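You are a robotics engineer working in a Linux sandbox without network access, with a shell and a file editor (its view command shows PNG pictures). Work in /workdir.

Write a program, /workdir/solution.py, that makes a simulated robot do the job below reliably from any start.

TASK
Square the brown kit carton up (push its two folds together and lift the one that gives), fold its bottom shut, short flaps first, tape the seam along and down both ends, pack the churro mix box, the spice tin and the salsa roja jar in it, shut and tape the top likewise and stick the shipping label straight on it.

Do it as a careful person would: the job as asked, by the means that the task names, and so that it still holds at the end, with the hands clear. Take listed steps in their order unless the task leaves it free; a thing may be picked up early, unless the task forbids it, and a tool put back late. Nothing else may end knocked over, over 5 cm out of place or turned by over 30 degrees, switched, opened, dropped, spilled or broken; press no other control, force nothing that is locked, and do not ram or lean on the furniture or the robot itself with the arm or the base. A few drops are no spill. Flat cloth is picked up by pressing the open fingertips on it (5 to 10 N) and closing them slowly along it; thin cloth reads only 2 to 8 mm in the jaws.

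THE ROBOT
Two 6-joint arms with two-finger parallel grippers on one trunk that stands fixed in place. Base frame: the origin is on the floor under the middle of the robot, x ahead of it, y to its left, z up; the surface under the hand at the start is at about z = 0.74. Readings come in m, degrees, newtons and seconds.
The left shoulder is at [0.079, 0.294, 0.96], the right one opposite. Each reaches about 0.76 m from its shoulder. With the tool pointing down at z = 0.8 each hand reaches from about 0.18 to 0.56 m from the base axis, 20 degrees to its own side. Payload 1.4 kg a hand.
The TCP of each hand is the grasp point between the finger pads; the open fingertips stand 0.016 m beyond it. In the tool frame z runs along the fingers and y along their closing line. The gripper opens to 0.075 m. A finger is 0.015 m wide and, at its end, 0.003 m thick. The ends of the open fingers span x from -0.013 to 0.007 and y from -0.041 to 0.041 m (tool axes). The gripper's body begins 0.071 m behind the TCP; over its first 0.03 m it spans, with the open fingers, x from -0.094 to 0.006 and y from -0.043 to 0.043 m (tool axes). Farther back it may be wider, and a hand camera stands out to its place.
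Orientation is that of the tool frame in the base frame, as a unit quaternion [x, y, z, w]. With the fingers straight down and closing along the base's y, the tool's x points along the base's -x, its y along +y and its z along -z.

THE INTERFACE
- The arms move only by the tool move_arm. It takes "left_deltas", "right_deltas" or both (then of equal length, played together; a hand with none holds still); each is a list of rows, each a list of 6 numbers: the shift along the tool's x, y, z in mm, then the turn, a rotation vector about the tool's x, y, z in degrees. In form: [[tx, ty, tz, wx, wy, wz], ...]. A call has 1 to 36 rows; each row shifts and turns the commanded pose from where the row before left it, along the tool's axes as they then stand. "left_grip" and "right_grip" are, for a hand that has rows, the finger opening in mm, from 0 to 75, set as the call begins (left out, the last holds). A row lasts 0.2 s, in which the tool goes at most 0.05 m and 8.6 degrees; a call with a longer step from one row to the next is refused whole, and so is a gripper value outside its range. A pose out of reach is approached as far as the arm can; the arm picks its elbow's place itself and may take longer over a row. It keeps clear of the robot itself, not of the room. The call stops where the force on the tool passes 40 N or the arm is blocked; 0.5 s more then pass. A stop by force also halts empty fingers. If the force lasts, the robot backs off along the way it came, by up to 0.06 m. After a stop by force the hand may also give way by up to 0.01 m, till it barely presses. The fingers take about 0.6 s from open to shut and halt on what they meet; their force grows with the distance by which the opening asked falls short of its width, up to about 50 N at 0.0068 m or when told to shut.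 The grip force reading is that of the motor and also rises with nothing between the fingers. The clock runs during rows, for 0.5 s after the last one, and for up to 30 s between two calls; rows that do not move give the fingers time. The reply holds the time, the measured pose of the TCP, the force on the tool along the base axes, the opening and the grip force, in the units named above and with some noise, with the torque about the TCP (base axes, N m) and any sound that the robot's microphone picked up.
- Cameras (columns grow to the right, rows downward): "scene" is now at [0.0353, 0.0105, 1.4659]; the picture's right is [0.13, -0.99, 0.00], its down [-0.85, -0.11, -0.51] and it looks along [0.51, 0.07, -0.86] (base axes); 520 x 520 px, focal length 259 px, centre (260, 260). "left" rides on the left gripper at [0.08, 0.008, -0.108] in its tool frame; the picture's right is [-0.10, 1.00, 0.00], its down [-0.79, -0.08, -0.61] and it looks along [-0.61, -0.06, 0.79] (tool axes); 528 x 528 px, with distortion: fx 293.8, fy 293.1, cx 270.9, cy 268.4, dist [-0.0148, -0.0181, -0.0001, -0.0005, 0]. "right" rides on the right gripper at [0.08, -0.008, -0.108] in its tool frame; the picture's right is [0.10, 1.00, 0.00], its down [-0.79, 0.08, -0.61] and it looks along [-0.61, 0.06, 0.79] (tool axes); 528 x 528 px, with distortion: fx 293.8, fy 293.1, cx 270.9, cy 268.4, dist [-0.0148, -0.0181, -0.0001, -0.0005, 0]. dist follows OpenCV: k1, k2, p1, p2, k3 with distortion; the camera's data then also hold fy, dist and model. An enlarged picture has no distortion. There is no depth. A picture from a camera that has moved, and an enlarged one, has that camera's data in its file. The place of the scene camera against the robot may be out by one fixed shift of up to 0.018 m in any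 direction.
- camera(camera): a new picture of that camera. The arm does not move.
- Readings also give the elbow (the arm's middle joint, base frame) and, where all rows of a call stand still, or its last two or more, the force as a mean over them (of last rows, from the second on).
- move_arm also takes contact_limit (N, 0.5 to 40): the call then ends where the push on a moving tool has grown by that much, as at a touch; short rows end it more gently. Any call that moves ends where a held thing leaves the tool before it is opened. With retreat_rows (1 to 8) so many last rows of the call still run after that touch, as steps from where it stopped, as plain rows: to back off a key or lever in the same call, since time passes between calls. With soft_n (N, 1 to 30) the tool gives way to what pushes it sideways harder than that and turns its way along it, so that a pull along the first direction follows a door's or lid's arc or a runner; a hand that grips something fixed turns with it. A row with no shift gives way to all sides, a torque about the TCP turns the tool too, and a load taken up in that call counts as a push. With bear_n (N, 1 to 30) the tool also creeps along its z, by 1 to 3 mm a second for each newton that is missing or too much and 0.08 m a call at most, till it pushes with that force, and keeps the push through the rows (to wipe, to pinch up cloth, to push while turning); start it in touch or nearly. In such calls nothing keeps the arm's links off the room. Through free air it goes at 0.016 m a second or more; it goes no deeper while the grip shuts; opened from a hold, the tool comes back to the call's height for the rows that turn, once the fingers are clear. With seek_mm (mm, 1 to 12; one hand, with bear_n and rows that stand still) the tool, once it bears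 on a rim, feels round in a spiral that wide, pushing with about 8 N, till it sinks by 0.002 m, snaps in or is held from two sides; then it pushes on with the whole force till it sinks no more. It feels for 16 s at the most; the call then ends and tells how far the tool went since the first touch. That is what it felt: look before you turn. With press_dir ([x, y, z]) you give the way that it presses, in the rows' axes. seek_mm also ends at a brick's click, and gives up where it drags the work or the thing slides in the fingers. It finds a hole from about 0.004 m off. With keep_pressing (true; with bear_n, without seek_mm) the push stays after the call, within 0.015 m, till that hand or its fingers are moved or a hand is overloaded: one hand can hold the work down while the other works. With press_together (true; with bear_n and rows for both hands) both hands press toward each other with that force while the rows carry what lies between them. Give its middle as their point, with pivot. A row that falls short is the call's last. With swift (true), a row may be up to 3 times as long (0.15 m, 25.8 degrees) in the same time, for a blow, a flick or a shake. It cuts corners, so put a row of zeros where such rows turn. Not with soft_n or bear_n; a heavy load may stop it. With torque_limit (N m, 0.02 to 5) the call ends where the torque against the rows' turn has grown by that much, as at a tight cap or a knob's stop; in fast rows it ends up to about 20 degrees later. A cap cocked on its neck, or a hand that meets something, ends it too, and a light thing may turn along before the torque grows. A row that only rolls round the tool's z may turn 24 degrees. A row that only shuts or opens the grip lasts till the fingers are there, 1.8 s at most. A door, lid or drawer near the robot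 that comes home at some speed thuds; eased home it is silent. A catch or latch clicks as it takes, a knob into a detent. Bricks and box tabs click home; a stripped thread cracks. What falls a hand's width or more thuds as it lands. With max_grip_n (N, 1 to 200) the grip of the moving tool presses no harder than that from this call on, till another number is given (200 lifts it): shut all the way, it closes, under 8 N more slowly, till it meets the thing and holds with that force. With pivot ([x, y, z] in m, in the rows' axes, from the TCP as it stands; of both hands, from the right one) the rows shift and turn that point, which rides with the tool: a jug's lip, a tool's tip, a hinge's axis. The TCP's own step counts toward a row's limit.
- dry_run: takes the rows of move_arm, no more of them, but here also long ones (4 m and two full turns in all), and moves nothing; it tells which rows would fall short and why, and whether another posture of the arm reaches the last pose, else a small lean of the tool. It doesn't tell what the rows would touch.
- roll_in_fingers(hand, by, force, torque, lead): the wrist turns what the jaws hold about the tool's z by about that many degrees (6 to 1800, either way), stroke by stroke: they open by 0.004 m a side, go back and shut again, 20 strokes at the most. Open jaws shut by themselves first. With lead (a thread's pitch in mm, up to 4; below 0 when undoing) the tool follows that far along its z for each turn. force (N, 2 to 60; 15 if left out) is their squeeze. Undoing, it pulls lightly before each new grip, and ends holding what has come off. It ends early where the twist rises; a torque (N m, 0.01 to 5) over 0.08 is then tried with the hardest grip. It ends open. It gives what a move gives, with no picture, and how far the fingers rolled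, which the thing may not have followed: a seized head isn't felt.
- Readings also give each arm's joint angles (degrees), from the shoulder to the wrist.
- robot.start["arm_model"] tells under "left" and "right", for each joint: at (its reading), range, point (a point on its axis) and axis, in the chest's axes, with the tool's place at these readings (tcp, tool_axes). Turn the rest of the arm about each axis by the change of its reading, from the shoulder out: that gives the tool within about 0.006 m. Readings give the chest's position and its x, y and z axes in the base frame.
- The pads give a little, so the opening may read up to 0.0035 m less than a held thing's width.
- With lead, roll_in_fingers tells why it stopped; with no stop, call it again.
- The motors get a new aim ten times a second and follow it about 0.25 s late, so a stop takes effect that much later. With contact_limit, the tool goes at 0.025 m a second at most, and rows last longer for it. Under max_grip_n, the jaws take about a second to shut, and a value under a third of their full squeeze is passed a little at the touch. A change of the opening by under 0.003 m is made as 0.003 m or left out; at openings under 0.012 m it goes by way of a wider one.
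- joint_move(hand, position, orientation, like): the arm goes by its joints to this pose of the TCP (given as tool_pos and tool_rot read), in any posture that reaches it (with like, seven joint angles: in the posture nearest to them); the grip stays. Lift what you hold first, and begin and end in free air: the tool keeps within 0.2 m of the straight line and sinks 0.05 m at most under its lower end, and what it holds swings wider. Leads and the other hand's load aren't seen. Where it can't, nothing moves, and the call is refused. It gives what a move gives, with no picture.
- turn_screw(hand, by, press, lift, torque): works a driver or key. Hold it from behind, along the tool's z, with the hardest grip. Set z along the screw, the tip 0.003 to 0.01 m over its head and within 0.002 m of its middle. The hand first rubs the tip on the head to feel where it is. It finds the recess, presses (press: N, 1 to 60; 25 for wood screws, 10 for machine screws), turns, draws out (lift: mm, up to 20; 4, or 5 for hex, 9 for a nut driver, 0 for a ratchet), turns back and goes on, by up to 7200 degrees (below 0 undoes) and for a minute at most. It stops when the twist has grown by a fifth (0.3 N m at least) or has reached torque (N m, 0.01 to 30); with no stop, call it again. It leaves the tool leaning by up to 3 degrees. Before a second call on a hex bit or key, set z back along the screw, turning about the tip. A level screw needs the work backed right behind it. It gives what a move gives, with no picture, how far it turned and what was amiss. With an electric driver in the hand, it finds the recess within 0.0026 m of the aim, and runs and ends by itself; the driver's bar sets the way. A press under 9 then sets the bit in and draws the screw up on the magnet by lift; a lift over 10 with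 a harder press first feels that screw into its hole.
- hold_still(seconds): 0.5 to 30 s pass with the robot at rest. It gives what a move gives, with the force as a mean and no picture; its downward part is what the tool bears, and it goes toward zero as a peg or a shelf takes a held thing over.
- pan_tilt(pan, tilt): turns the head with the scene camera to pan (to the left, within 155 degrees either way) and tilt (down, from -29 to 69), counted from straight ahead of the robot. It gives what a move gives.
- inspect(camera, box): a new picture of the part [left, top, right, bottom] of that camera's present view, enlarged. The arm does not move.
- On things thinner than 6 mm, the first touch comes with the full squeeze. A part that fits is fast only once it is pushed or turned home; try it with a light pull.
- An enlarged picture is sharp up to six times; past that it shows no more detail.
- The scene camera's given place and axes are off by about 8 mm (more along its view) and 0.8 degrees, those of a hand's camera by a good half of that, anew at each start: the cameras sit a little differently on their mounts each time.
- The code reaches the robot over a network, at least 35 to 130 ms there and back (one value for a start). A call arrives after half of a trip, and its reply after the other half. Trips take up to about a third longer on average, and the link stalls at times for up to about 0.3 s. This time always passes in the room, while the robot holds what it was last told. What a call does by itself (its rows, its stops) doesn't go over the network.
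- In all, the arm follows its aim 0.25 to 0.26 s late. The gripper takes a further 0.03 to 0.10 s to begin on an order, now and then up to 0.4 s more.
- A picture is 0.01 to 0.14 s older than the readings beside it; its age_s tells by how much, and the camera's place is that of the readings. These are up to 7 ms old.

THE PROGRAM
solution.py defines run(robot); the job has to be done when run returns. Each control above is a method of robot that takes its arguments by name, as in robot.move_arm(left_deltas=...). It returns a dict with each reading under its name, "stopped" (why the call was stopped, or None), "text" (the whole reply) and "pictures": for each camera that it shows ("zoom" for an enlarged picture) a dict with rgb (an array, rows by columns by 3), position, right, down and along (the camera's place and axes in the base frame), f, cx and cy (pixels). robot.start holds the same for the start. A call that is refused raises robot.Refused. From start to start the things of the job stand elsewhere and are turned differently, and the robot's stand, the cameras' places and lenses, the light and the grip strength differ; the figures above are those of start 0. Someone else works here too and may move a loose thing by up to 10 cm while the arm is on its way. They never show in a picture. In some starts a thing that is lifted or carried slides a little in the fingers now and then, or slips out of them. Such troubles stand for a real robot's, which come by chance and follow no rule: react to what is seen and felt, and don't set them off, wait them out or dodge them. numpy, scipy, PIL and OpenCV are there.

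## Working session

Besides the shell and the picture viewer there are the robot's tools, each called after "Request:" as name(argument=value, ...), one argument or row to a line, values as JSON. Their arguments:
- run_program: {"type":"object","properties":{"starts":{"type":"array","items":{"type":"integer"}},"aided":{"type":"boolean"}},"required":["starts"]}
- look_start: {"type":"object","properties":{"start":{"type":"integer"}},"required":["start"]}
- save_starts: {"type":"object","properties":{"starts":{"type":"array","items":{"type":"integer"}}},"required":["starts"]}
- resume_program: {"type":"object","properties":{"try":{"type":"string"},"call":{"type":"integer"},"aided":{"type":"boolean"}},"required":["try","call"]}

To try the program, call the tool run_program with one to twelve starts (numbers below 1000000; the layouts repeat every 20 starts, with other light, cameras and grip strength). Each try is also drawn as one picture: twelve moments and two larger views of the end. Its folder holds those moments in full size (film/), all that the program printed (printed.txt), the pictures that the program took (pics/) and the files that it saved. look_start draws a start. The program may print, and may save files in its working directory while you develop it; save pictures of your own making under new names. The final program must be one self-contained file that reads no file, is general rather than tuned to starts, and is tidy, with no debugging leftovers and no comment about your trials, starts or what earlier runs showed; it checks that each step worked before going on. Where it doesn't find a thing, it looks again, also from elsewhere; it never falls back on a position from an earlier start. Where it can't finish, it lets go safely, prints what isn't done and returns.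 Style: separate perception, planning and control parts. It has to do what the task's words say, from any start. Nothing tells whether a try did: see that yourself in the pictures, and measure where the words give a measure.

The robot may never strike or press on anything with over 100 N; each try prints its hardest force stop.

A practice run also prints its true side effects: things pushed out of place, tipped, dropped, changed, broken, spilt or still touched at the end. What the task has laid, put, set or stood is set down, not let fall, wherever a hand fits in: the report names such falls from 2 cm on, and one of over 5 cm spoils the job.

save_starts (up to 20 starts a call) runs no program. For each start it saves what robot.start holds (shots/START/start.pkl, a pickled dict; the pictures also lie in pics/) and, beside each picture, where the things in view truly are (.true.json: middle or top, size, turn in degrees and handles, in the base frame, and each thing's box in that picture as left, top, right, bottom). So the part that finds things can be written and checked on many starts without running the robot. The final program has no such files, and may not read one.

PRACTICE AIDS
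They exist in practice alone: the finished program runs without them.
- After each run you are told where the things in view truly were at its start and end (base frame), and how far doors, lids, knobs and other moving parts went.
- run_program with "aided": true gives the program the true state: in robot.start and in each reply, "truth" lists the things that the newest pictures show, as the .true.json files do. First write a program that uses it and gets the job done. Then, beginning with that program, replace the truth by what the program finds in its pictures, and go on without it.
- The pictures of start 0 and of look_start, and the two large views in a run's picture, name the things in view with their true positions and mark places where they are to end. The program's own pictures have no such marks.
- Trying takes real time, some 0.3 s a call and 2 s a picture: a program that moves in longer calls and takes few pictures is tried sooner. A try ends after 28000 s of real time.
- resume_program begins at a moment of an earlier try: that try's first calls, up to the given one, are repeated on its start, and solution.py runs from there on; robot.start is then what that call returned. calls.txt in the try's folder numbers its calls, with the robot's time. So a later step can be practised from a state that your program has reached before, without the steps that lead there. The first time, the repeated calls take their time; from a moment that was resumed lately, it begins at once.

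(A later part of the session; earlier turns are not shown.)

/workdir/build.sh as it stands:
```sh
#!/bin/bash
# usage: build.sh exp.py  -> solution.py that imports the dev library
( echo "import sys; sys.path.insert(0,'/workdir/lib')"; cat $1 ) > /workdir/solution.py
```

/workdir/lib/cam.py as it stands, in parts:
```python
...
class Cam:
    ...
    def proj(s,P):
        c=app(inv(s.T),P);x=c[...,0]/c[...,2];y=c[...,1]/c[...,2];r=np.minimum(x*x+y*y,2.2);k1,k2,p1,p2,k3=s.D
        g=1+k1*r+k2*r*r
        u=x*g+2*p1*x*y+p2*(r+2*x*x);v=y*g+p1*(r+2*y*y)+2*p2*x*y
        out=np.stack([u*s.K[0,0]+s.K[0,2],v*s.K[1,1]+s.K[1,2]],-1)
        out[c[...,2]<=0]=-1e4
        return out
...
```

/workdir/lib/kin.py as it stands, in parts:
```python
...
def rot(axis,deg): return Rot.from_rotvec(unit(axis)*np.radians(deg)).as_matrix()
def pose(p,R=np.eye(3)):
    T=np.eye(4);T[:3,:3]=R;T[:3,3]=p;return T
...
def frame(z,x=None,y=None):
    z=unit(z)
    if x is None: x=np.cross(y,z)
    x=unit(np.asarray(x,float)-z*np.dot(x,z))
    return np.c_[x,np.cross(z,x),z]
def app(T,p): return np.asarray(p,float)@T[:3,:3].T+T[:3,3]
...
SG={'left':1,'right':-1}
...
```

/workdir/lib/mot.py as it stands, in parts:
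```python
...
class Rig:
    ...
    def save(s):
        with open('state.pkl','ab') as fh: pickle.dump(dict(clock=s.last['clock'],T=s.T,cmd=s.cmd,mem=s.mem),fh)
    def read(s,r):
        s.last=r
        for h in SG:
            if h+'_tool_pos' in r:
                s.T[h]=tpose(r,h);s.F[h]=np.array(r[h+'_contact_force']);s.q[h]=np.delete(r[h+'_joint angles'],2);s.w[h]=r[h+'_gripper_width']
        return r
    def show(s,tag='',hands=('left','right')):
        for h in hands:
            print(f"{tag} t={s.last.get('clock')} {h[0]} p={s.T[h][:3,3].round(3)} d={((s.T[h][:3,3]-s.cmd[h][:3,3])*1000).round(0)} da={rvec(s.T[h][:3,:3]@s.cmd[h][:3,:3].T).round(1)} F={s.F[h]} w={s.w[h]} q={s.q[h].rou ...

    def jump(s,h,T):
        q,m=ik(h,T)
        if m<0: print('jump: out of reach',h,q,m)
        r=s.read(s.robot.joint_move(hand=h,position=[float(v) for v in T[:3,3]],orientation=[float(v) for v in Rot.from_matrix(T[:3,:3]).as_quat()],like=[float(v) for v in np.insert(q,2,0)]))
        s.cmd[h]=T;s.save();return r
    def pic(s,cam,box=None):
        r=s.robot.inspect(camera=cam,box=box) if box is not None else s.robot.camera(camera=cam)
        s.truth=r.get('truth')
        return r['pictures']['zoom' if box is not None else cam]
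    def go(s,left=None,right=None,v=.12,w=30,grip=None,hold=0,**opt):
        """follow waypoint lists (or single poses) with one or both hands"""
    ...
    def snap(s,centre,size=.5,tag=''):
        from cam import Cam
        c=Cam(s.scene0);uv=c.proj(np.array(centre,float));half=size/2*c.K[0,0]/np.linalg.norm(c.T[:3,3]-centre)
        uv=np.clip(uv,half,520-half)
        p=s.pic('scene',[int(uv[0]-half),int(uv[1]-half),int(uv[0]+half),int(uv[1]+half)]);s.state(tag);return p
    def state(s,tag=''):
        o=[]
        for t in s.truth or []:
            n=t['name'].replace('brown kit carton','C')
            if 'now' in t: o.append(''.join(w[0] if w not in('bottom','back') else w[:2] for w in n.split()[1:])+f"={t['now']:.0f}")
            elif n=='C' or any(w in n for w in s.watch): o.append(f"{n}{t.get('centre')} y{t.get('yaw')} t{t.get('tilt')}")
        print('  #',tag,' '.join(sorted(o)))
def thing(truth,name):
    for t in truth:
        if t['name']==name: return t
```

Request:
run_program(
  starts=[17],
  aided=true,
)

```text
start 17: the program ran to its end; ended at 52 s after 32 calls; force stops 0; side effects: none; picture: runs/011_start17/film.png
truly, at the start (base frame, m): brown kit carton middle [0.5, -0.03, 0.742], turned -90.0 degrees; churro mix box middle [0.505, 0.356, 0.759], turned 114.0 degrees; brown kit carton inside top [0.455, -0.03, 0.818], turned -90.0 degrees; spice tin middle [0.481, 0.23, 0.756], turned 21.0 degrees; salsa roja jar middle [0.365, 0.351, 0.76], turned 12.0 degrees; shipping label middle [0.615, 0.225, 0.815], turned -90.0 degrees; brown kit carton front bottom flap middle [0.411, -0.03, 0.742], turned to 0.0 degrees (shut 90.0, open 0.0); brown kit carton left bottom flap middle [0.415, 0.005, 0.748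], turned to 0.0 degrees (shut 90.0, open 0.0); brown kit carton back bottom flap middle [0.411, -0.18, 0.751], turned to 0.0 degrees (shut 90.0, open 0.0); brown kit carton right bottom flap middle [0.415, -0.215, 0.744], turned to -0.0 degrees (shut 90.0, open 0.0); brown kit carton left wall middle [0.5, 0.005, 0.748], turned to 2.0 degrees (shut 90.0, open 0.0); brown kit carton back wall middle [0.5, -0.18, 0.751], turned to 178.0 degrees (shut 90.0, open 0.0); label feeder middle [0.641, 0.225, 0.777], turned -90.0 degrees; brown kit carton left top flap middle [0.585, 0.005, 0.748], turned to 0.0 degrees (shut 90.0, open 0.0); brown kit carton front top flap middle [0.589, -0.03, 0.742], turned to 0.0 degrees (shut 90.0, open 0.0); brown kit carton back top flap middle [0.589, -0.18, 0.751], turned to 0.0 degrees (shut 90.0, open 0.0)
truly, at the end (base frame, m): brown kit carton middle [0.503, -0.049, 0.742], turned -105.0 degrees; churro mix box middle [0.505, 0.356, 0.759], turned 114.0 degrees; brown kit carton inside top [0.46, -0.037, 0.819], turned -105.0 degrees; spice tin middle [0.4, 0.421, 0.756], turned -20.0 degrees; salsa roja jar middle [0.365, 0.351, 0.76], turned 12.0 degrees; shipping label middle [0.615, 0.225, 0.815], turned -90.0 degrees; brown kit carton back wall middle [0.465, -0.194, 0.751], turned to 178.0 degrees (shut 90.0, open 0.0); brown kit carton back bottom flap middle [0.379, -0.171, 0.751], turned to 0.0 degrees (shut 90.0, open 0.0); brown kit carton left bottom flap middle [0.43, 0.007, 0.748], turned to 0.4 degrees (shut 90.0, open 0.0); brown kit carton front bottom flap middle [0.417, -0.026, 0.742], turned to -0.0 degrees (shut 90.0, open 0.0); brown kit carton back top flap middle [0.551, -0.216, 0.751], turned to 0.0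 degrees (shut 90.0, open 0.0); brown kit carton left wall middle [0.512, -0.015, 0.748], turned to 2.0 degrees (shut 90.0, open 0.0); brown kit carton left top flap middle [0.594, -0.036, 0.748], turned to 0.0 degrees (shut 90.0, open 0.0); brown kit carton front top flap middle [0.589, -0.071, 0.742], turned to 0.0 degrees (shut 90.0, open 0.0); label feeder middle [0.641, 0.225, 0.777], turned -90.0 degrees; red tape gun middle [0.516, -0.556, 0.769], turned 3.0 degrees
truly, parts that move: brown kit carton front bottom flap turns from 90 (shut) to 0 (open) degrees: 0 at the start, 0 to 0 on the way, -0 at the end; brown kit carton left bottom flap turns from 90 (shut) to 0 (open) degrees: 0 at the start, 0 to 0.4 on the way, 0.4 at the end; brown kit carton back bottom flap turns from 90 (shut) to 0 (open) degrees: 0 at the start, 0 to 0 on the way, 0 at the end; brown kit carton right bottom flap turns from 90 (shut) to 0 (open) degrees: -0 at the start, -0 to -0 on the way, 0 at the end; brown kit carton left wall turns from 90 (shut) to 0 (open) degrees: 2 at the start, 2 to 2 on the way, 2 at the end; brown kit carton back wall turns from 90 (shut) to 0 (open) degrees: 178 at the start, 178 to 178 on the way, 178 at the end; brown kit carton left top flap turns from 90 (shut) to 0 (open) degrees: 0 at the start, 0 to 0 on the way, 0 at the end; brown kit carton front top flap turns from 90 (shut) to 0 (open) degrees: 0 at the start, 0 to 0 on the way, 0 at the end
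-90.0 t0 babof=0 batf=0 baw=178 fbof=0 ftf=0 lbof=0 ltf=0 lw=2 rbof=-0 spice tin[0.481, 0.23, 0.756] y21.0 t0
  #  C[0.5, -0.03, 0.742] y-90.0 t0 babof=0 batf=0 baw=178 fbof=0 ftf=0 lbof=0 ltf=0 lw=2 rbof=-0 spice tin[0.481, 0.23, 0.756] y21.0 t0
  #  C[0.5, -0.03, 0.742] y-90.0 t0 babof=0 batf=0 baw=178 fbof=0 ftf=0 lbof=0 ltf=0 lw=2 rbof=-0 spice tin[0.481, 0.23, 0.756] y21.0 t0
  #  C[0.5, -0.03, 0.742] y-90.0 t0 babof=0 batf=0 baw=178 fbof=0 ftf=0 lbof=0 ltf=0 lw=2 rbof=-0 spice tin[0.481, 0.23, 0.756] y21.0 t0
tin t=19.7 l p=[0.484 0.23  0.77 ] d=[3. 0. 9.] da=[-0.5 -0.9 -0. ] F=[-2.1 -0.1  1.7] w=0.0503 q=[ 6. 54. 74. 51. 90. 28.]
{'name': 'red tape gun', 'centre': [0.529, -0.441, 0.769], 'size': [0.307, 0.125, 0.058], 'yaw': 10.0, 'tilt': 0, 'foot_top_z': [0.74, 0.798], 'handles': [[0.44, -0.474, 0.769]]}
gun t=30.5 r p=[ 0.48  -0.467  0.773] d=[0. 0. 9.] da=[-0.1 -0.4 -0. ] F=[ 1.9 -1.   4.6] w=0.0603 q=[-19.  60.  62.  58.  90. -29.]
60.1
lift t=35.5 r p=[ 0.471 -0.465  0.826] d=[ -9.   2. -18.] da=[ 0.4  2.8 -0. ] F=[ 0.7  0.2 -4.6] w=0.0218 q=[-19.  58.  55.  70.  90. -29.]
[1.76, -0.59, -5.2] [-0.13, 0.26, 0.02]
  # lifted C[0.5, -0.03, 0.742] y-90.0 t0 babof=0 batf=0 baw=178 lbof=0 rbof=-0 red tape gun[0.522, -0.435, 0.819] y12.0 t3 spice tin[0.4, 0.421, 0.756] y-20.0 t0
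WARN reach right 5 6 (array([-32.9192,  76.256 ,  13.7608,  89.9832,  90.    , -32.9192]), np.float64(-6.94185134607822))
  # moved C[0.5, -0.03, 0.742] y-90.0 t0 babof=0 baw=178 rbof=-0 red tape gun[0.512, -0.554, 0.82] y3.0 t1 rtf=-0 rw=2 spice tin[0.4, 0.421, 0.756] y-20.0 t0
WARN reach right 0 8 (array([-32.9192,  77.3245,  13.7608,  88.9147,  90.    , -32.9192]), np.float64(-4.656582267973553))
WARN reach right 6 7 (array([-32.9192,  69.0767,  13.7608,  97.1625,  90.    , -32.9192]), np.float64(-27.838350089359366))
  # down C[0.5, -0.03, 0.742] y-90.0 t0 babof=0 baw=178 rbof=-0 red tape gun[0.516, -0.556, 0.769] y3.0 t0 rtf=-0 rw=2 spice tin[0.4, 0.421, 0.756] y-20.0 t0
WARN reach left 10 11 (array([32.8848, 75.7446, 13.7608, 90.4946, 90.    , 32.8848]), np.float64(-33.21490212658035))
WARN reach right 0 11 (array([-29.4949,  68.9754,  13.7608,  97.2638,  90.    , -29.4949]), np.float64(-10.384267795238767))
WARN reach left 0 23 (array([32.8848, 76.8731, 13.7608, 89.3661, 90.    , 32.8848]), np.float64(-30.58490745290615))
  # slid C[0.503, -0.049, 0.742] y-105.0 t0 babof=0 batf=0 baw=178 fbof=-0 lbof=0 ltf=0 lw=2 rbof=0 rtf=0 rw=2 spice tin[0.4, 0.421, 0.756] y-20.0 t0
```

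```bash
cd /workdir
python3 - <<'E'
import sys;sys.path.insert(0,'lib')
from cam import *
import pickle
ims=[]
for n,ax in [('a75',(0,2)),('a0',(0,2)),('b75',(1,2)),('b0',(1,2))]:
    p,T=pickle.load(open(f'runs/011_start17/hand_{n}.pkl','rb'));c=Cam(p);im=cv2.resize(p['rgb'],None,fx=1.6,fy=1.6,interpolation=cv2.INTER_CUBIC)
    im=(255*(im/255.)**.6).astype(np.uint8)
    def ln(a,b,col):
        u=(c.proj(app(T,np.array([a,b],float)))*1.6).astype(int);cv2.line(im,tuple(u[0]),tuple(u[1]),col,1)
    for z in np.arange(-.2,.021,.02):
        if ax[0]==0: ln([-.1,0,z],[.1,0,z],(0,255,255) if abs(z)>1e-6 else (255,0,0))
        else: ln([-.044,-.08,z],[-.044,.08,z],(0,255,255) if abs(z)>1e-6 else (255,0,0))
    for s in np.arange(-.1,.101,.02):
        if ax[0]==0: ln([s,0,-.2],[s,0,.02],(0,255,255) if abs(s)>1e-6 else (255,0,0))
        elif abs(s)<.09: ln([-.044,s,-.2],[-.044,s,.02],(0,255,255) if abs(s)>1e-6 else (255,0,0))
    ims.append(im)
Image.fromarray(np.vstack([np.hstack(ims[:2]),np.hstack(ims[2:])])).save('m.png')
E
```

```text
(no output)
```

View /workdir/m.png

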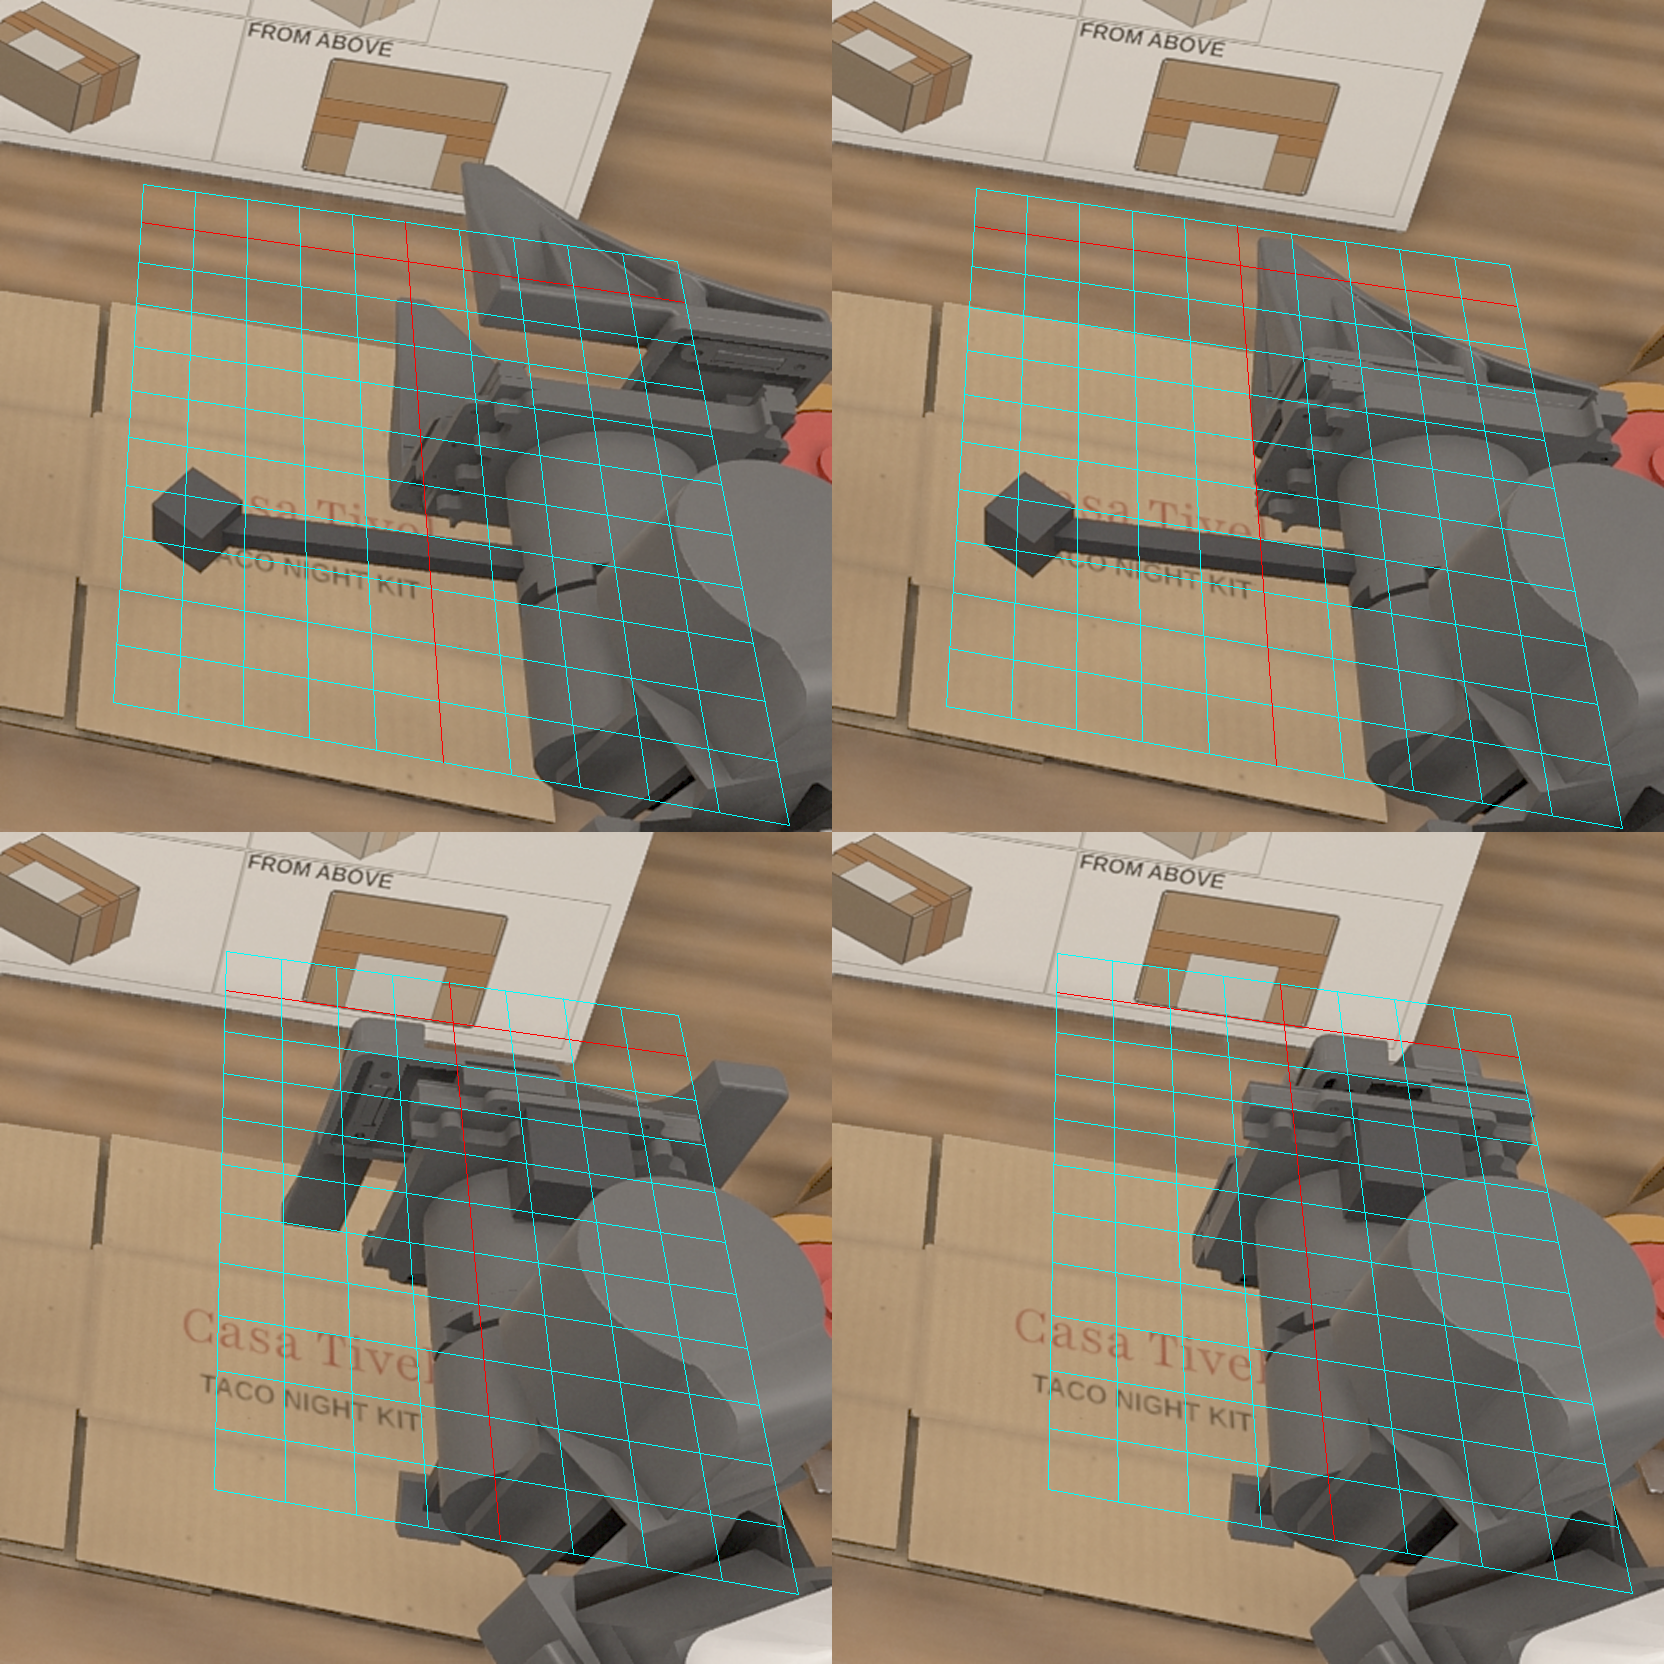

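```bash
cd /workdir
cat > dev/e4.py <<'E'
from mot import *
def run(robot):
    g=Rig(robot)
    def geo():
        c=thing(g.truth,'brown kit carton');yaw=np.radians(c['yaw']);e=np.array([np.cos(yaw),np.sin(yaw),0]);a=np.cross(Z,e)
        O=np.array(c['centre']);O[2]=.74;return O,e,a
    O,e,a=geo()
    def L(s,h,lean=0,d=-.02,fw=0):
        z=-Z*np.cos(np.radians(lean))+e*np.sin(np.radians(lean));R=rot(e,fw)@frame(z,x=-a)
        return pose(O+e*s+Z*h+a*d-R@[-.003,0,.016],R)
    g.jump('left',L(-.13,.08,25));g.jump('right',L(.28,.08,-35))
    th=lambda h: app(g.T[h],[-.003,0,.016])[2]-.74
    for ll,lr in [(20,-20),(20,-40),(40,-40)]:
      g.go(left=[L(-.13,.025,ll),L(-.13,-.012,ll)],right=[L(.28,.025,lr),L(.28,-.012,lr)],v=.06)
      hl,hr=th('left'),th('right');print('lean',ll,lr,hl,hr)
      for dr in (-.002,.004,.007):
        g.go(left=[L(-.13,hl+.02,ll),L(-.125,hl-.006,ll),L(-.112,hl-.006,ll)],right=[L(.28,hr+.02,lr),L(.275,hr+dr-.002,lr),L(.262,hr+dr-.002,lr)],v=.06);h0=(th('right')-hr)*1000
        g.go(left=L(-.085,hl-.006,ll),right=L(.235,hr+dr-.002,lr),v=.03);a1=(th('left')-hl)*1000,(th('right')-hr)*1000,g.F['right']@e
        g.go(left=L(-.085,hl-.006,ll),right=L(.233,hr+dr+.03,lr),v=.03);g.pic('scene')
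        w=[t['now'] for t in g.truth if t['name'].endswith('left wall')]
        print(f'dr={dr} h0 {h0:.1f} heights {a1[0]:.1f} {a1[1]:.1f} F {a1[2]:.1f} lifted {(th("right")-hr)*1000:.0f} F {g.F["right"]@e:.1f} wall',w,'tilt',thing(g.truth,'brown kit carton')['tilt'])
        g.go(left=[L(-.11,hl-.006,ll),L(-.13,hl+.002,ll)],right=[L(.256,hr+dr+.01,lr),L(.28,hr+dr,lr)],v=.05);g.pic('scene');O,e,a=geo();g.state()
E
./build.sh dev/e4.py
```

```text
(no output)
```

Request:
resume_program(
  try="011_start17",
  call=32,
  aided=true,
)

```text
start 17: the program crashed; ended at 52 s after 2 calls; force stops 0; side effects: none; picture: runs/012_start17/film.png
truly, at the start (base frame, m): brown kit carton middle [0.5, -0.03, 0.742], turned -90.0 degrees; churro mix box middle [0.505, 0.356, 0.759], turned 114.0 degrees; brown kit carton inside top [0.455, -0.03, 0.818], turned -90.0 degrees; spice tin middle [0.481, 0.23, 0.756], turned 21.0 degrees; salsa roja jar middle [0.365, 0.351, 0.76], turned 12.0 degrees; shipping label middle [0.615, 0.225, 0.815], turned -90.0 degrees; brown kit carton front bottom flap middle [0.411, -0.03, 0.742], turned to 0.0 degrees (shut 90.0, open 0.0); brown kit carton left bottom flap middle [0.415, 0.005, 0.748], turned to 0.0 degrees (shut 90.0, open 0.0); brown kit carton back bottom flap middle [0.411, -0.18, 0.751], turned to 0.0 degrees (shut 90.0, open 0.0); brown kit carton right bottom flap middle [0.415, -0.215, 0.744], turned to -0.0 degrees (shut 90.0, open 0.0); brown kit carton left wall middle [0.5, 0.005, 0.748], turned to 2.0 degrees (shut 90.0, open 0.0); brown kit carton back wall middle [0.5, -0.18, 0.751], turned to 178.0 degrees (shut 90.0, open 0.0); label feeder middle [0.641, 0.225, 0.777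], turned -90.0 degrees; brown kit carton left top flap middle [0.585, 0.005, 0.748], turned to 0.0 degrees (shut 90.0, open 0.0); brown kit carton front top flap middle [0.589, -0.03, 0.742], turned to 0.0 degrees (shut 90.0, open 0.0); brown kit carton back top flap middle [0.589, -0.18, 0.751], turned to 0.0 degrees (shut 90.0, open 0.0)
truly, at the end (base frame, m): brown kit carton middle [0.503, -0.049, 0.742], turned -105.0 degrees; churro mix box middle [0.505, 0.356, 0.759], turned 114.0 degrees; brown kit carton inside top [0.46, -0.037, 0.819], turned -105.0 degrees; spice tin middle [0.4, 0.421, 0.756], turned -20.0 degrees; salsa roja jar middle [0.365, 0.351, 0.76], turned 12.0 degrees; shipping label middle [0.615, 0.225, 0.815], turned -90.0 degrees; brown kit carton back wall middle [0.465, -0.194, 0.751], turned to 178.0 degrees (shut 90.0, open 0.0); brown kit carton back bottom flap middle [0.379, -0.171, 0.751], turned to 0.0 degrees (shut 90.0, open 0.0); brown kit carton left bottom flap middle [0.43, 0.007, 0.748], turned to 0.4 degrees (shut 90.0, open 0.0); brown kit carton front bottom flap middle [0.417, -0.026, 0.742], turned to -0.0 degrees (shut 90.0, open 0.0); brown kit carton back top flap middle [0.551, -0.216, 0.751], turned to 0.0 degrees (shut 90.0, open 0.0); brown kit carton left wall middle [0.512, -0.015, 0.748], turned to 2.0 degrees (shut 90.0, open 0.0); brown kit carton left top flap middle [0.594, -0.036, 0.748], turned to 0.0 degrees (shut 90.0, open 0.0); brown kit carton front top flap middle [0.589, -0.071, 0.742], turned to 0.0 degrees (shut 90.0, open 0.0); label feeder middle [0.641, 0.225, 0.777], turned -90.0 degrees; red tape gun middle [0.516, -0.556, 0.769], turned 3.0 degrees
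truly, parts that move: brown kit carton front bottom flap turns from 90 (shut) to 0 (open) degrees: 0 at the start, 0 to 0 on the way, -0 at the end; brown kit carton left bottom flap turns from 90 (shut) to 0 (open) degrees: 0 at the start, 0 to 0.4 on the way, 0.4 at the end; brown kit carton back bottom flap turns from 90 (shut) to 0 (open) degrees: 0 at the start, 0 to 0 on the way, 0 at the end; brown kit carton right bottom flap turns from 90 (shut) to 0 (open) degrees: -0 at the start, -0 to -0 on the way, 0 at the end; brown kit carton left wall turns from 90 (shut) to 0 (open) degrees: 2 at the start, 2 to 2 on the way, 2 at the end; brown kit carton back wall turns from 90 (shut) to 0 (open) degrees: 178 at the start, 178 to 178 on the way, 178 at the end; brown kit carton left top flap turns from 90 (shut) to 0 (open) degrees: 0 at the start, 0 to 0 on the way, 0 at the end; brown kit carton front top flap turns from 90 (shut) to 0 (open) degrees: 0 at the start, 0 to 0 on the way, 0 at the end
restored /workdir/runs/011_start17/state.pkl 52.0
jump: out of reach left [16.6367 79.1669 13.7608 86.3092 65.0109  1.8058] -11.634937784929466
Traceback (most recent call last):
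  File "solution.py", line 12, in run
    g.jump('left',L(-.13,.08,25));g.jump('right',L(.28,.08,-35))
    ~~~~~~^^^^^^^^^^^^^^^^^^^^^^^
  File "/workdir/lib/mot.py", line 43, in jump
    r=s.read(s.robot.joint_move(hand=h,position=[float(v) for v in T[:3,3]],orientation=[float(v) for v in Rot.from_matrix(T[:3,:3]).as_quat()],like=[float(v) for v in np.insert(q,2,0)]))
             ~~~~~~~~~~~~~~~~~~^^^^^^^^^^^^^^^^^^^^^^^^^^^^^^^^^^^^^^^^^^^^^^^^^^^^^^^^^^^^^^^^^^^^^^^^^^^^^^^^^^^^^^^^^^^^^^^^^^^^^^^^^^^^^^^^^^^^^^^^^^^^^^^^^^^^^^^^^^^^^^^^^^^^^^^^^^^
Refused: it found no way there; nothing moved
```

```bash
cd /workdir; sed -i 's/def L(s,h,lean=0,d=-.02,fw=0):/def L(s,h,lean=0,d=-.02):\n        fw=20 if lean>0 else 5/' dev/e4.py; sed -i "s/g.jump('left',L(-.13,.08,25));g.jump('right',L(.28,.08,-35))/g.jump('left',L(-.13,.08,30));g.jump('right',L(.28,.08,-35))/" dev/e4.py; ./build.sh dev/e4.py
```

```text
(no output)
```

Request:
resume_program(
  try="011_start17",
  call=32,
  aided=true,
)

```text
start 17: the program ran to its end; ended at 131 s after 60 calls; force stops 0; side effects: tk label feed is still touched; tk label is still touched; picture: runs/013_start17/film.png
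truly, at the start (base frame, m): brown kit carton middle [0.5, -0.03, 0.742], turned -90.0 degrees; churro mix box middle [0.505, 0.356, 0.759], turned 114.0 degrees; brown kit carton inside top [0.455, -0.03, 0.818], turned -90.0 degrees; spice tin middle [0.481, 0.23, 0.756], turned 21.0 degrees; salsa roja jar middle [0.365, 0.351, 0.76], turned 12.0 degrees; shipping label middle [0.615, 0.225, 0.815], turned -90.0 degrees; brown kit carton front bottom flap middle [0.411, -0.03, 0.742], turned to 0.0 degrees (shut 90.0, open 0.0); brown kit carton left bottom flap middle [0.415, 0.005, 0.748], turned to 0.0 degrees (shut 90.0, open 0.0); brown kit carton back bottom flap middle [0.411, -0.18, 0.751], turned to 0.0 degrees (shut 90.0, open 0.0); brown kit carton right bottom flap middle [0.415, -0.215, 0.744], turned to -0.0 degrees (shut 90.0, open 0.0); brown kit carton left wall middle [0.5, 0.005, 0.748], turned to 2.0 degrees (shut 90.0, open 0.0); brown kit carton back wall middle [0.5, -0.18, 0.751], turned to 178.0 degrees (shut 90.0, open 0.0); label feeder middle [0.641, 0.225, 0.777], turned -90.0 degrees; brown kit carton left top flap middle [0.585, 0.005, 0.748], turned to 0.0 degrees (shut 90.0, open 0.0); brown kit carton front top flap middle [0.589, -0.03, 0.742], turned to 0.0 degrees (shut 90.0, open 0.0); brown kit carton back top flap middle [0.589, -0.18, 0.751], turned to 0.0 degrees (shut 90.0, open 0.0)
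truly, at the end (base frame, m): brown kit carton middle [0.528, 0.014, 0.742], turned -112.0 degrees; churro mix box middle [0.505, 0.356, 0.759], turned 114.0 degrees; brown kit carton inside top [0.487, 0.03, 0.818], turned -112.0 degrees; salsa roja jar middle [0.365, 0.351, 0.76], turned 12.0 degrees; shipping label middle [0.615, 0.225, 0.818], turned -90.0 degrees; brown kit carton left wall middle [0.541, 0.046, 0.748], turned to 2.0 degrees (shut 90.0, open 0.0); brown kit carton left bottom flap middle [0.462, 0.078, 0.748], turned to 0.3 degrees (shut 90.0, open 0.0); brown kit carton front bottom flap middle [0.446, 0.047, 0.742], turned to 0.0 degrees (shut 90.0, open 0.0); brown kit carton right wall middle [0.459, -0.158, 0.744], turned to 2.0 degrees (shut 90.0, open 0.0); brown kit carton left top flap middle [0.62, 0.014, 0.748], turned to 0.1 degrees (shut 90.0, open 0.0); brown kit carton right bottom flap middle [0.38, -0.126, 0.744], turned to -0.0 degrees (shut 90.0, open 0.0); brown kit carton front top flap middle [0.61, -0.02, 0.742], turned to 0.0 degrees (shut 90.0, open 0.0); brown kit carton back wall middle [0.472, -0.125, 0.751], turned to 178.0 degrees (shut 90.0, open 0.0); label feeder middle [0.641, 0.225, 0.777], turned -90.0 degrees; brown kit carton back bottom flap middle [0.389, -0.092, 0.751], turned to 0.4 degrees (shut 90.0, open 0.0); brown kit carton back top flap middle [0.554, -0.159, 0.751], turned to 0.4 degrees (shut 90.0, open 0.0)
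truly, parts that move: brown kit carton front bottom flap turns from 90 (shut) to 0 (open) degrees: 0 at the start, 0 to 0 on the way, 0 at the end; brown kit carton left bottom flap turns from 90 (shut) to 0 (open) degrees: 0 at the start, 0 to 0.4 on the way, 0.3 at the end; brown kit carton back bottom flap turns from 90 (shut) to 0 (open) degrees: 0 at the start, 0 to 0.4 on the way, 0.4 at the end; brown kit carton right bottom flap turns from 90 (shut) to 0 (open) degrees: -0 at the start, -0 to -0 on the way, -0 at the end; brown kit carton left wall turns from 90 (shut) to 0 (open) degrees: 2 at the start, 2 to 2 on the way, 2 at the end; brown kit carton back wall turns from 90 (shut) to 0 (open) degrees: 178 at the start, 178 to 178 on the way, 178 at the end; brown kit carton left top flap turns from 90 (shut) to 0 (open) degrees: 0 at the start, 0 to 0.1 on the way, 0.1 at the end; brown kit carton front top flap turns from 90 (shut) to 0 (open) degrees: 0 at the start, 0 to 0.1 on the way, 0 at the end
restored /workdir/runs/011_start17/state.pkl 52.0
lean 20 -20 0.0019960712771149858 0.00045613533917343574
dr=-0.002 h0 0.6 heights 1.0 0.5 F 7.4 lifted 19 F 5.2 wall [2.0] tilt 3
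  #  C[0.503, -0.047, 0.742] y-105.0 t0 babof=0 batf=0 baw=178 fbof=0 ftf=0 lbof=0 ltf=0 lw=2
dr=0.004 h0 4.2 heights 0.9 1.0 F 5.8 lifted 26 F 3.7 wall [2.0] tilt 4
  #  C[0.504, -0.046, 0.742] y-106.0 t0 babof=0 batf=0 baw=178 fbof=0 ftf=0 lbof=0 ltf=0 lw=2
dr=0.007 h0 6.4 heights 0.5 4.4 F 5.7 lifted 30 F 3.2 wall [2.0] tilt 4
  #  C[0.506, -0.043, 0.742] y-106.0 t0 babof=0 batf=0 baw=178 fbof=0 ftf=0 lbof=0 ltf=0 lw=2
lean 20 -40 0.0022046591037447882 0.0015697120806826836
dr=-0.002 h0 0.9 heights 0.3 0.2 F 13.0 lifted 15 F 7.0 wall [2.0] tilt 2
  #  C[0.504, -0.041, 0.742] y-107.0 t0 babof=0 batf=0 baw=178 fbof=0 ftf=0 lbof=0 ltf=0 lw=2
dr=0.004 h0 3.7 heights 0.8 0.9 F 6.1 lifted 27 F 5.7 wall [2.0] tilt 4
  #  C[0.505, -0.036, 0.742] y-107.0 t0 babof=0 batf=0 baw=178 fbof=0 ftf=0 lbof=0 ltf=0 lw=2
dr=0.007 h0 6.2 heights 0.2 1.1 F 7.9 lifted 26 F 5.5 wall [2.0] tilt 4
  #  C[0.506, -0.033, 0.742] y-108.0 t0 babof=0 batf=0 baw=178 fbof=0 ftf=0 lbof=0 ltf=0 lw=2
lean 40 -40 0.016130559974387393 0.0014606811773677508
dr=-0.002 h0 1.4 heights -6.3 0.3 F 13.9 lifted 14 F 6.3 wall [2.0] tilt 2
  #  C[0.509, -0.026, 0.742] y-109.0 t0 babof=0 batf=0 baw=178 fbof=0 ftf=0 lbof=0 ltf=0 lw=2
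dr=0.004 h0 4.2 heights -3.7 1.6 F 2.5 lifted 28 F 2.7 wall [2.0] tilt 4
  #  C[0.517, -0.008, 0.742] y-110.0 t0 babof=0 batf=0 baw=178 fbof=0 ftf=0 lbof=0 ltf=0 lw=2
dr=0.007 h0 8.3 heights -2.1 5.6 F 1.6 lifted 35 F -0.2 wall [2.0] tilt 0
  #  C[0.528, 0.014, 0.742] y-112.0 t0 babof=0 batf=0 baw=178 fbof=0 ftf=0 lbof=0 ltf=0 lw=2
```

```bash
cd /workdir
python3 - <<'E'
s=open('lib/mot.py').read()
s=s.replace("dict(clock=s.last['clock'],T=s.T,cmd=s.cmd,mem=s.mem)","dict(clock=s.last['clock'],T=s.T,cmd=s.cmd,mem=s.mem,q=s.q,F=s.F,M={h:s.last.get(h+'_moment') for h in SG},w=s.w)")
open('lib/mot.py','w').write(s)
E
cat > dev/e4.py <<'E'
from mot import *
def run(robot):
    g=Rig(robot)
    def geo():
        c=thing(g.truth,'brown kit carton');yaw=np.radians(c['yaw']);e=np.array([np.cos(yaw),np.sin(yaw),0]);a=np.cross(Z,e)
        O=np.array(c['centre']);O[2]=.74;return O,e,a
    O,e,a=geo()
    def L(s,h,lean=0,d=0):
        fw=15 if lean>0 else 0
        z=-Z*np.cos(np.radians(lean))+e*np.sin(np.radians(lean));R=rot(e,fw)@frame(z,x=-a)
        return pose(O+e*s+Z*h+a*d-R@[-.003,0,.016],R)
    # slide to a clear place
    g.jump('left',L(0,.08,40));g.jump('right',L(.2,.08,-20))
    g.go(left=L(0,-.008,40),right=L(.2,-.008,-20));A=g.cmd.copy();O=np.array([.44,-.08,.74]);e=-Y;a=X
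    g.go(left=L(0,-.008,40),right=L(.2,-.008,-20),v=.06);g.go(left=L(0,.08,40),right=L(.2,.08,-20));g.pic('scene');g.state('slid');O,e,a=geo()
    th=lambda h: app(g.T[h],[-.003,0,.016])[2]-.74
    ll,lr=40,-45
    g.go(left=[L(-.13,.06,ll),L(-.13,-.012,ll)],right=[L(.28,.06,lr),L(.28,-.012,lr)],v=.08)
    hl,hr=th('left'),th('right');print('lean',ll,lr,hl,hr)
    dr=.004
    g.go(left=[L(-.13,hl+.02,ll),L(-.125,hl-.004,ll),L(-.112,hl-.004,ll)],right=[L(.28,hr+.02,lr),L(.275,hr+dr-.002,lr),L(.262,hr+dr-.002,lr)],v=.06)
    g.snap(O+e*.075,.5);g.pic('right',[180,130,350,300]);g.pic('left',[180,130,350,300])
    for p,up in [(.02,0),(.02,.02),(.035,.04),(.05,.06),(.065,.08),(.08,.1)]:
        g.go(left=L(-.11+p,hl-.004,ll),right=L(.26-p,hr+dr+up,lr),v=.03,hold=3);g.show(f'{p} {up}');g.snap(O+e*.075,.5)
E
./build.sh dev/e4.py
```

```text
(no output)
```

Request:
resume_program(
  try="011_start17",
  call=32,
  aided=true,
)

```text
start 17: the program ran to its end; ended at 79 s after 24 calls; force stops 0; side effects: tk carton is still touched; tk carton left is still touched; tk carton right is still touched; picture: runs/014_start17/film.png
truly, at the start (base frame, m): brown kit carton middle [0.5, -0.03, 0.742], turned -90.0 degrees; churro mix box middle [0.505, 0.356, 0.759], turned 114.0 degrees; brown kit carton inside top [0.455, -0.03, 0.818], turned -90.0 degrees; spice tin middle [0.481, 0.23, 0.756], turned 21.0 degrees; salsa roja jar middle [0.365, 0.351, 0.76], turned 12.0 degrees; shipping label middle [0.615, 0.225, 0.815], turned -90.0 degrees; brown kit carton front bottom flap middle [0.411, -0.03, 0.742], turned to 0.0 degrees (shut 90.0, open 0.0); brown kit carton left bottom flap middle [0.415, 0.005, 0.748], turned to 0.0 degrees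 (shut 90.0, open 0.0); brown kit carton back bottom flap middle [0.411, -0.18, 0.751], turned to 0.0 degrees (shut 90.0, open 0.0); brown kit carton right bottom flap middle [0.415, -0.215, 0.744], turned to -0.0 degrees (shut 90.0, open 0.0); brown kit carton left wall middle [0.5, 0.005, 0.748], turned to 2.0 degrees (shut 90.0, open 0.0); brown kit carton back wall middle [0.5, -0.18, 0.751], turned to 178.0 degrees (shut 90.0, open 0.0); label feeder middle [0.641, 0.225, 0.777], turned -90.0 degrees; brown kit carton left top flap middle [0.585, 0.005, 0.748], turned to 0.0 degrees (shut 90.0, open 0.0); brown kit carton front top flap middle [0.589, -0.03, 0.742], turned to 0.0 degrees (shut 90.0, open 0.0); brown kit carton back top flap middle [0.589, -0.18, 0.751], turned to 0.0 degrees (shut 90.0, open 0.0)
truly, at the end (base frame, m): brown kit carton middle [0.499, -0.056, 0.768], turned -98.0 degrees; churro mix box middle [0.505, 0.356, 0.759], turned 114.0 degrees; brown kit carton inside top [0.457, -0.033, 0.842], turned -98.0 degrees; salsa roja jar middle [0.365, 0.351, 0.76], turned 12.0 degrees; shipping label middle [0.615, 0.225, 0.815], turned -90.0 degrees; brown kit carton left wall middle [0.504, -0.021, 0.766], turned to 2.0 degrees (shut 90.0, open 0.0); brown kit carton right wall middle [0.474, -0.234, 0.813], turned to 2.0 degrees (shut 90.0, open 0.0); brown kit carton left bottom flap middle [0.42, -0.009, 0.766], turned to 0.3 degrees (shut 90.0, open 0.0); brown kit carton right bottom flap middle [0.39, -0.222, 0.813], turned to 0.0 degrees (shut 90.0, open 0.0); brown kit carton back wall middle [0.479, -0.199, 0.811], turned to 178.0 degrees (shut 90.0, open 0.0); brown kit carton left top flap middle [0.588, -0.033, 0.766],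 turned to 0.0 degrees (shut 90.0, open 0.0); brown kit carton front bottom flap middle [0.411, -0.044, 0.768], turned to 0.0 degrees (shut 90.0, open 0.0); brown kit carton back bottom flap middle [0.391, -0.186, 0.811], turned to 0.0 degrees (shut 90.0, open 0.0); brown kit carton front top flap middle [0.587, -0.069, 0.768], turned to 0.0 degrees (shut 90.0, open 0.0); brown kit carton back top flap middle [0.567, -0.211, 0.811], turned to 0.0 degrees (shut 90.0, open 0.0); label feeder middle [0.641, 0.225, 0.777], turned -90.0 degrees
truly, parts that move: brown kit carton front bottom flap turns from 90 (shut) to 0 (open) degrees: 0 at the start, 0 to 0 on the way, 0 at the end; brown kit carton left bottom flap turns from 90 (shut) to 0 (open) degrees: 0 at the start, 0 to 0.4 on the way, 0.3 at the end; brown kit carton back bottom flap turns from 90 (shut) to 0 (open) degrees: 0 at the start, 0 to 0 on the way, 0 at the end; brown kit carton right bottom flap turns from 90 (shut) to 0 (open) degrees: -0 at the start, -0 to -0 on the way, 0 at the end; brown kit carton left wall turns from 90 (shut) to 0 (open) degrees: 2 at the start, 2 to 2 on the way, 2 at the end; brown kit carton back wall turns from 90 (shut) to 0 (open) degrees: 178 at the start, 178 to 178 on the way, 178 at the end; brown kit carton left top flap turns from 90 (shut) to 0 (open) degrees: 0 at the start, 0 to 0 on the way, 0 at the end; brown kit carton front top flap turns from 90 (shut) to 0 (open) degrees: 0 at the start, 0 to 0 on the way, 0 at the end
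restored /workdir/runs/011_start17/state.pkl 52.0
  # slid C[0.488, -0.06, 0.742] y-101.0 t0 babof=0 batf=0 baw=178 fbof=-0 ftf=0 lbof=0 ltf=0 lw=2
lean 40 -45 0.0019040198964369592 0.0006417244353129625
  #  C[0.488, -0.06, 0.742] y-101.0 t0 babof=0 batf=0 baw=178 fbof=-0 ftf=0 lbof=0 ltf=0 lw=2
0.02 0 t=67.6 l p=[0.507 0.057 0.753] d=[ 6. 18.  4.] da=[0.3 0.9 2.1] F=[0.2 6.2 3.7] w=0.0 q=[16. 62. 72. 26. 52.  9.]
0.02 0 t=67.6 r p=[ 0.436 -0.324  0.754] d=[ -1. -17.  -2.] da=[-1.7  0.2 -1. ] F=[-1.2 -6.7  1.5] w=0.0 q=[-20.  55.  89.  44.  47. -11.]
  #  C[0.489, -0.059, 0.742] y-101.0 t0 babof=0 batf=0 baw=178 fbof=-0 ftf=0 lbof=0 ltf=0 lw=2
0.02 0.02 t=69.7 l p=[0.507 0.057 0.753] d=[ 6. 18.  4.] da=[0.3 0.9 2.1] F=[1.5 6.7 3.8] w=0.0 q=[16. 62. 72. 26. 52.  9.]
0.02 0.02 t=69.7 r p=[ 0.437 -0.323  0.766] d=[ -0. -17. -10.] da=[-2.7 -0.3 -0.5] F=[ 0.2 -5.4 -1.2] w=0.0 q=[-20.  53.  89.  45.  48. -11.]
  #  C[0.489, -0.059, 0.745] y-100.0 t2 babof=0 batf=0 baw=178 fbof=-0 ftf=0 lbof=0 ltf=0 lw=2
0.035 0.04 t=72.0 l p=[0.507 0.056 0.754] d=[ 8. 31.  5.] da=[2.5 1.2 3.1] F=[-0.8  9.8  5.1] w=0.0 q=[17. 61. 72. 27. 55. 10.]
0.035 0.04 t=72.0 r p=[ 0.443 -0.321  0.784] d=[  3. -30. -12.] da=[-4.9 -1.4 -0.8] F=[ 0.2 -8.8 -0.5] w=0.0 q=[-19.  49.  90.  44.  50.  -9.]
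  #  C[0.492, -0.059, 0.751] y-100.0 t4 babof=0 batf=0 baw=178 fbof=-0 ftf=0 lbof=0 ltf=0 lw=2
0.05 0.06 t=74.3 l p=[0.507 0.055 0.754] d=[11. 44.  5.] da=[4.4 1.7 4.4] F=[-0.6 13.5  9.2] w=0.0 q=[18. 61. 71. 28. 57. 12.]
0.05 0.06 t=74.3 r p=[ 0.446 -0.318  0.803] d=[  4. -41. -13.] da=[-7.2 -1.8 -1.3] F=[ -1.9 -11.1  -0.4] w=0.0 q=[-18.  46.  91.  45.  52.  -7.]
  #  C[0.493, -0.058, 0.756] y-99.0 t7 babof=0 batf=0 baw=178 fbof=-0 ftf=0 lbof=0 ltf=0 lw=2
0.065 0.08 t=76.6 l p=[0.507 0.053 0.754] d=[14. 58.  5.] da=[6.5 2.  5.5] F=[-2.8 17.   9.8] w=0.0 q=[18. 61. 71. 29. 59. 13.]
0.065 0.08 t=76.6 r p=[ 0.452 -0.314  0.821] d=[  6. -52. -15.] da=[-9.2 -2.5 -2. ] F=[ -1.2 -15.3   0.9] w=0.0 q=[-16.  42.  91.  45.  54.  -5.]
  #  C[0.497, -0.057, 0.762] y-99.0 t10 babof=0 batf=0 baw=178 fbof=0 ftf=0 lbof=0 ltf=0 lw=2
0.08 0.1 t=78.9 l p=[0.506 0.052 0.754] d=[17. 71.  5.] da=[8.9 2.5 6.6] F=[-4.7 21.1 12.1] w=0.0 q=[19. 61. 70. 31. 62. 14.]
0.08 0.1 t=78.9 r p=[ 0.458 -0.309  0.841] d=[ 10. -62. -15.] da=[-11.2  -3.3  -2.7] F=[ -1.8 -17.4   2.3] w=0.0 q=[-15.  39.  90.  46.  55.  -2.]
  #  C[0.499, -0.056, 0.768] y-98.0 t13 babof=0 batf=0 baw=178 fbof=0 ftf=0 lbof=0 ltf=0 lw=2
```

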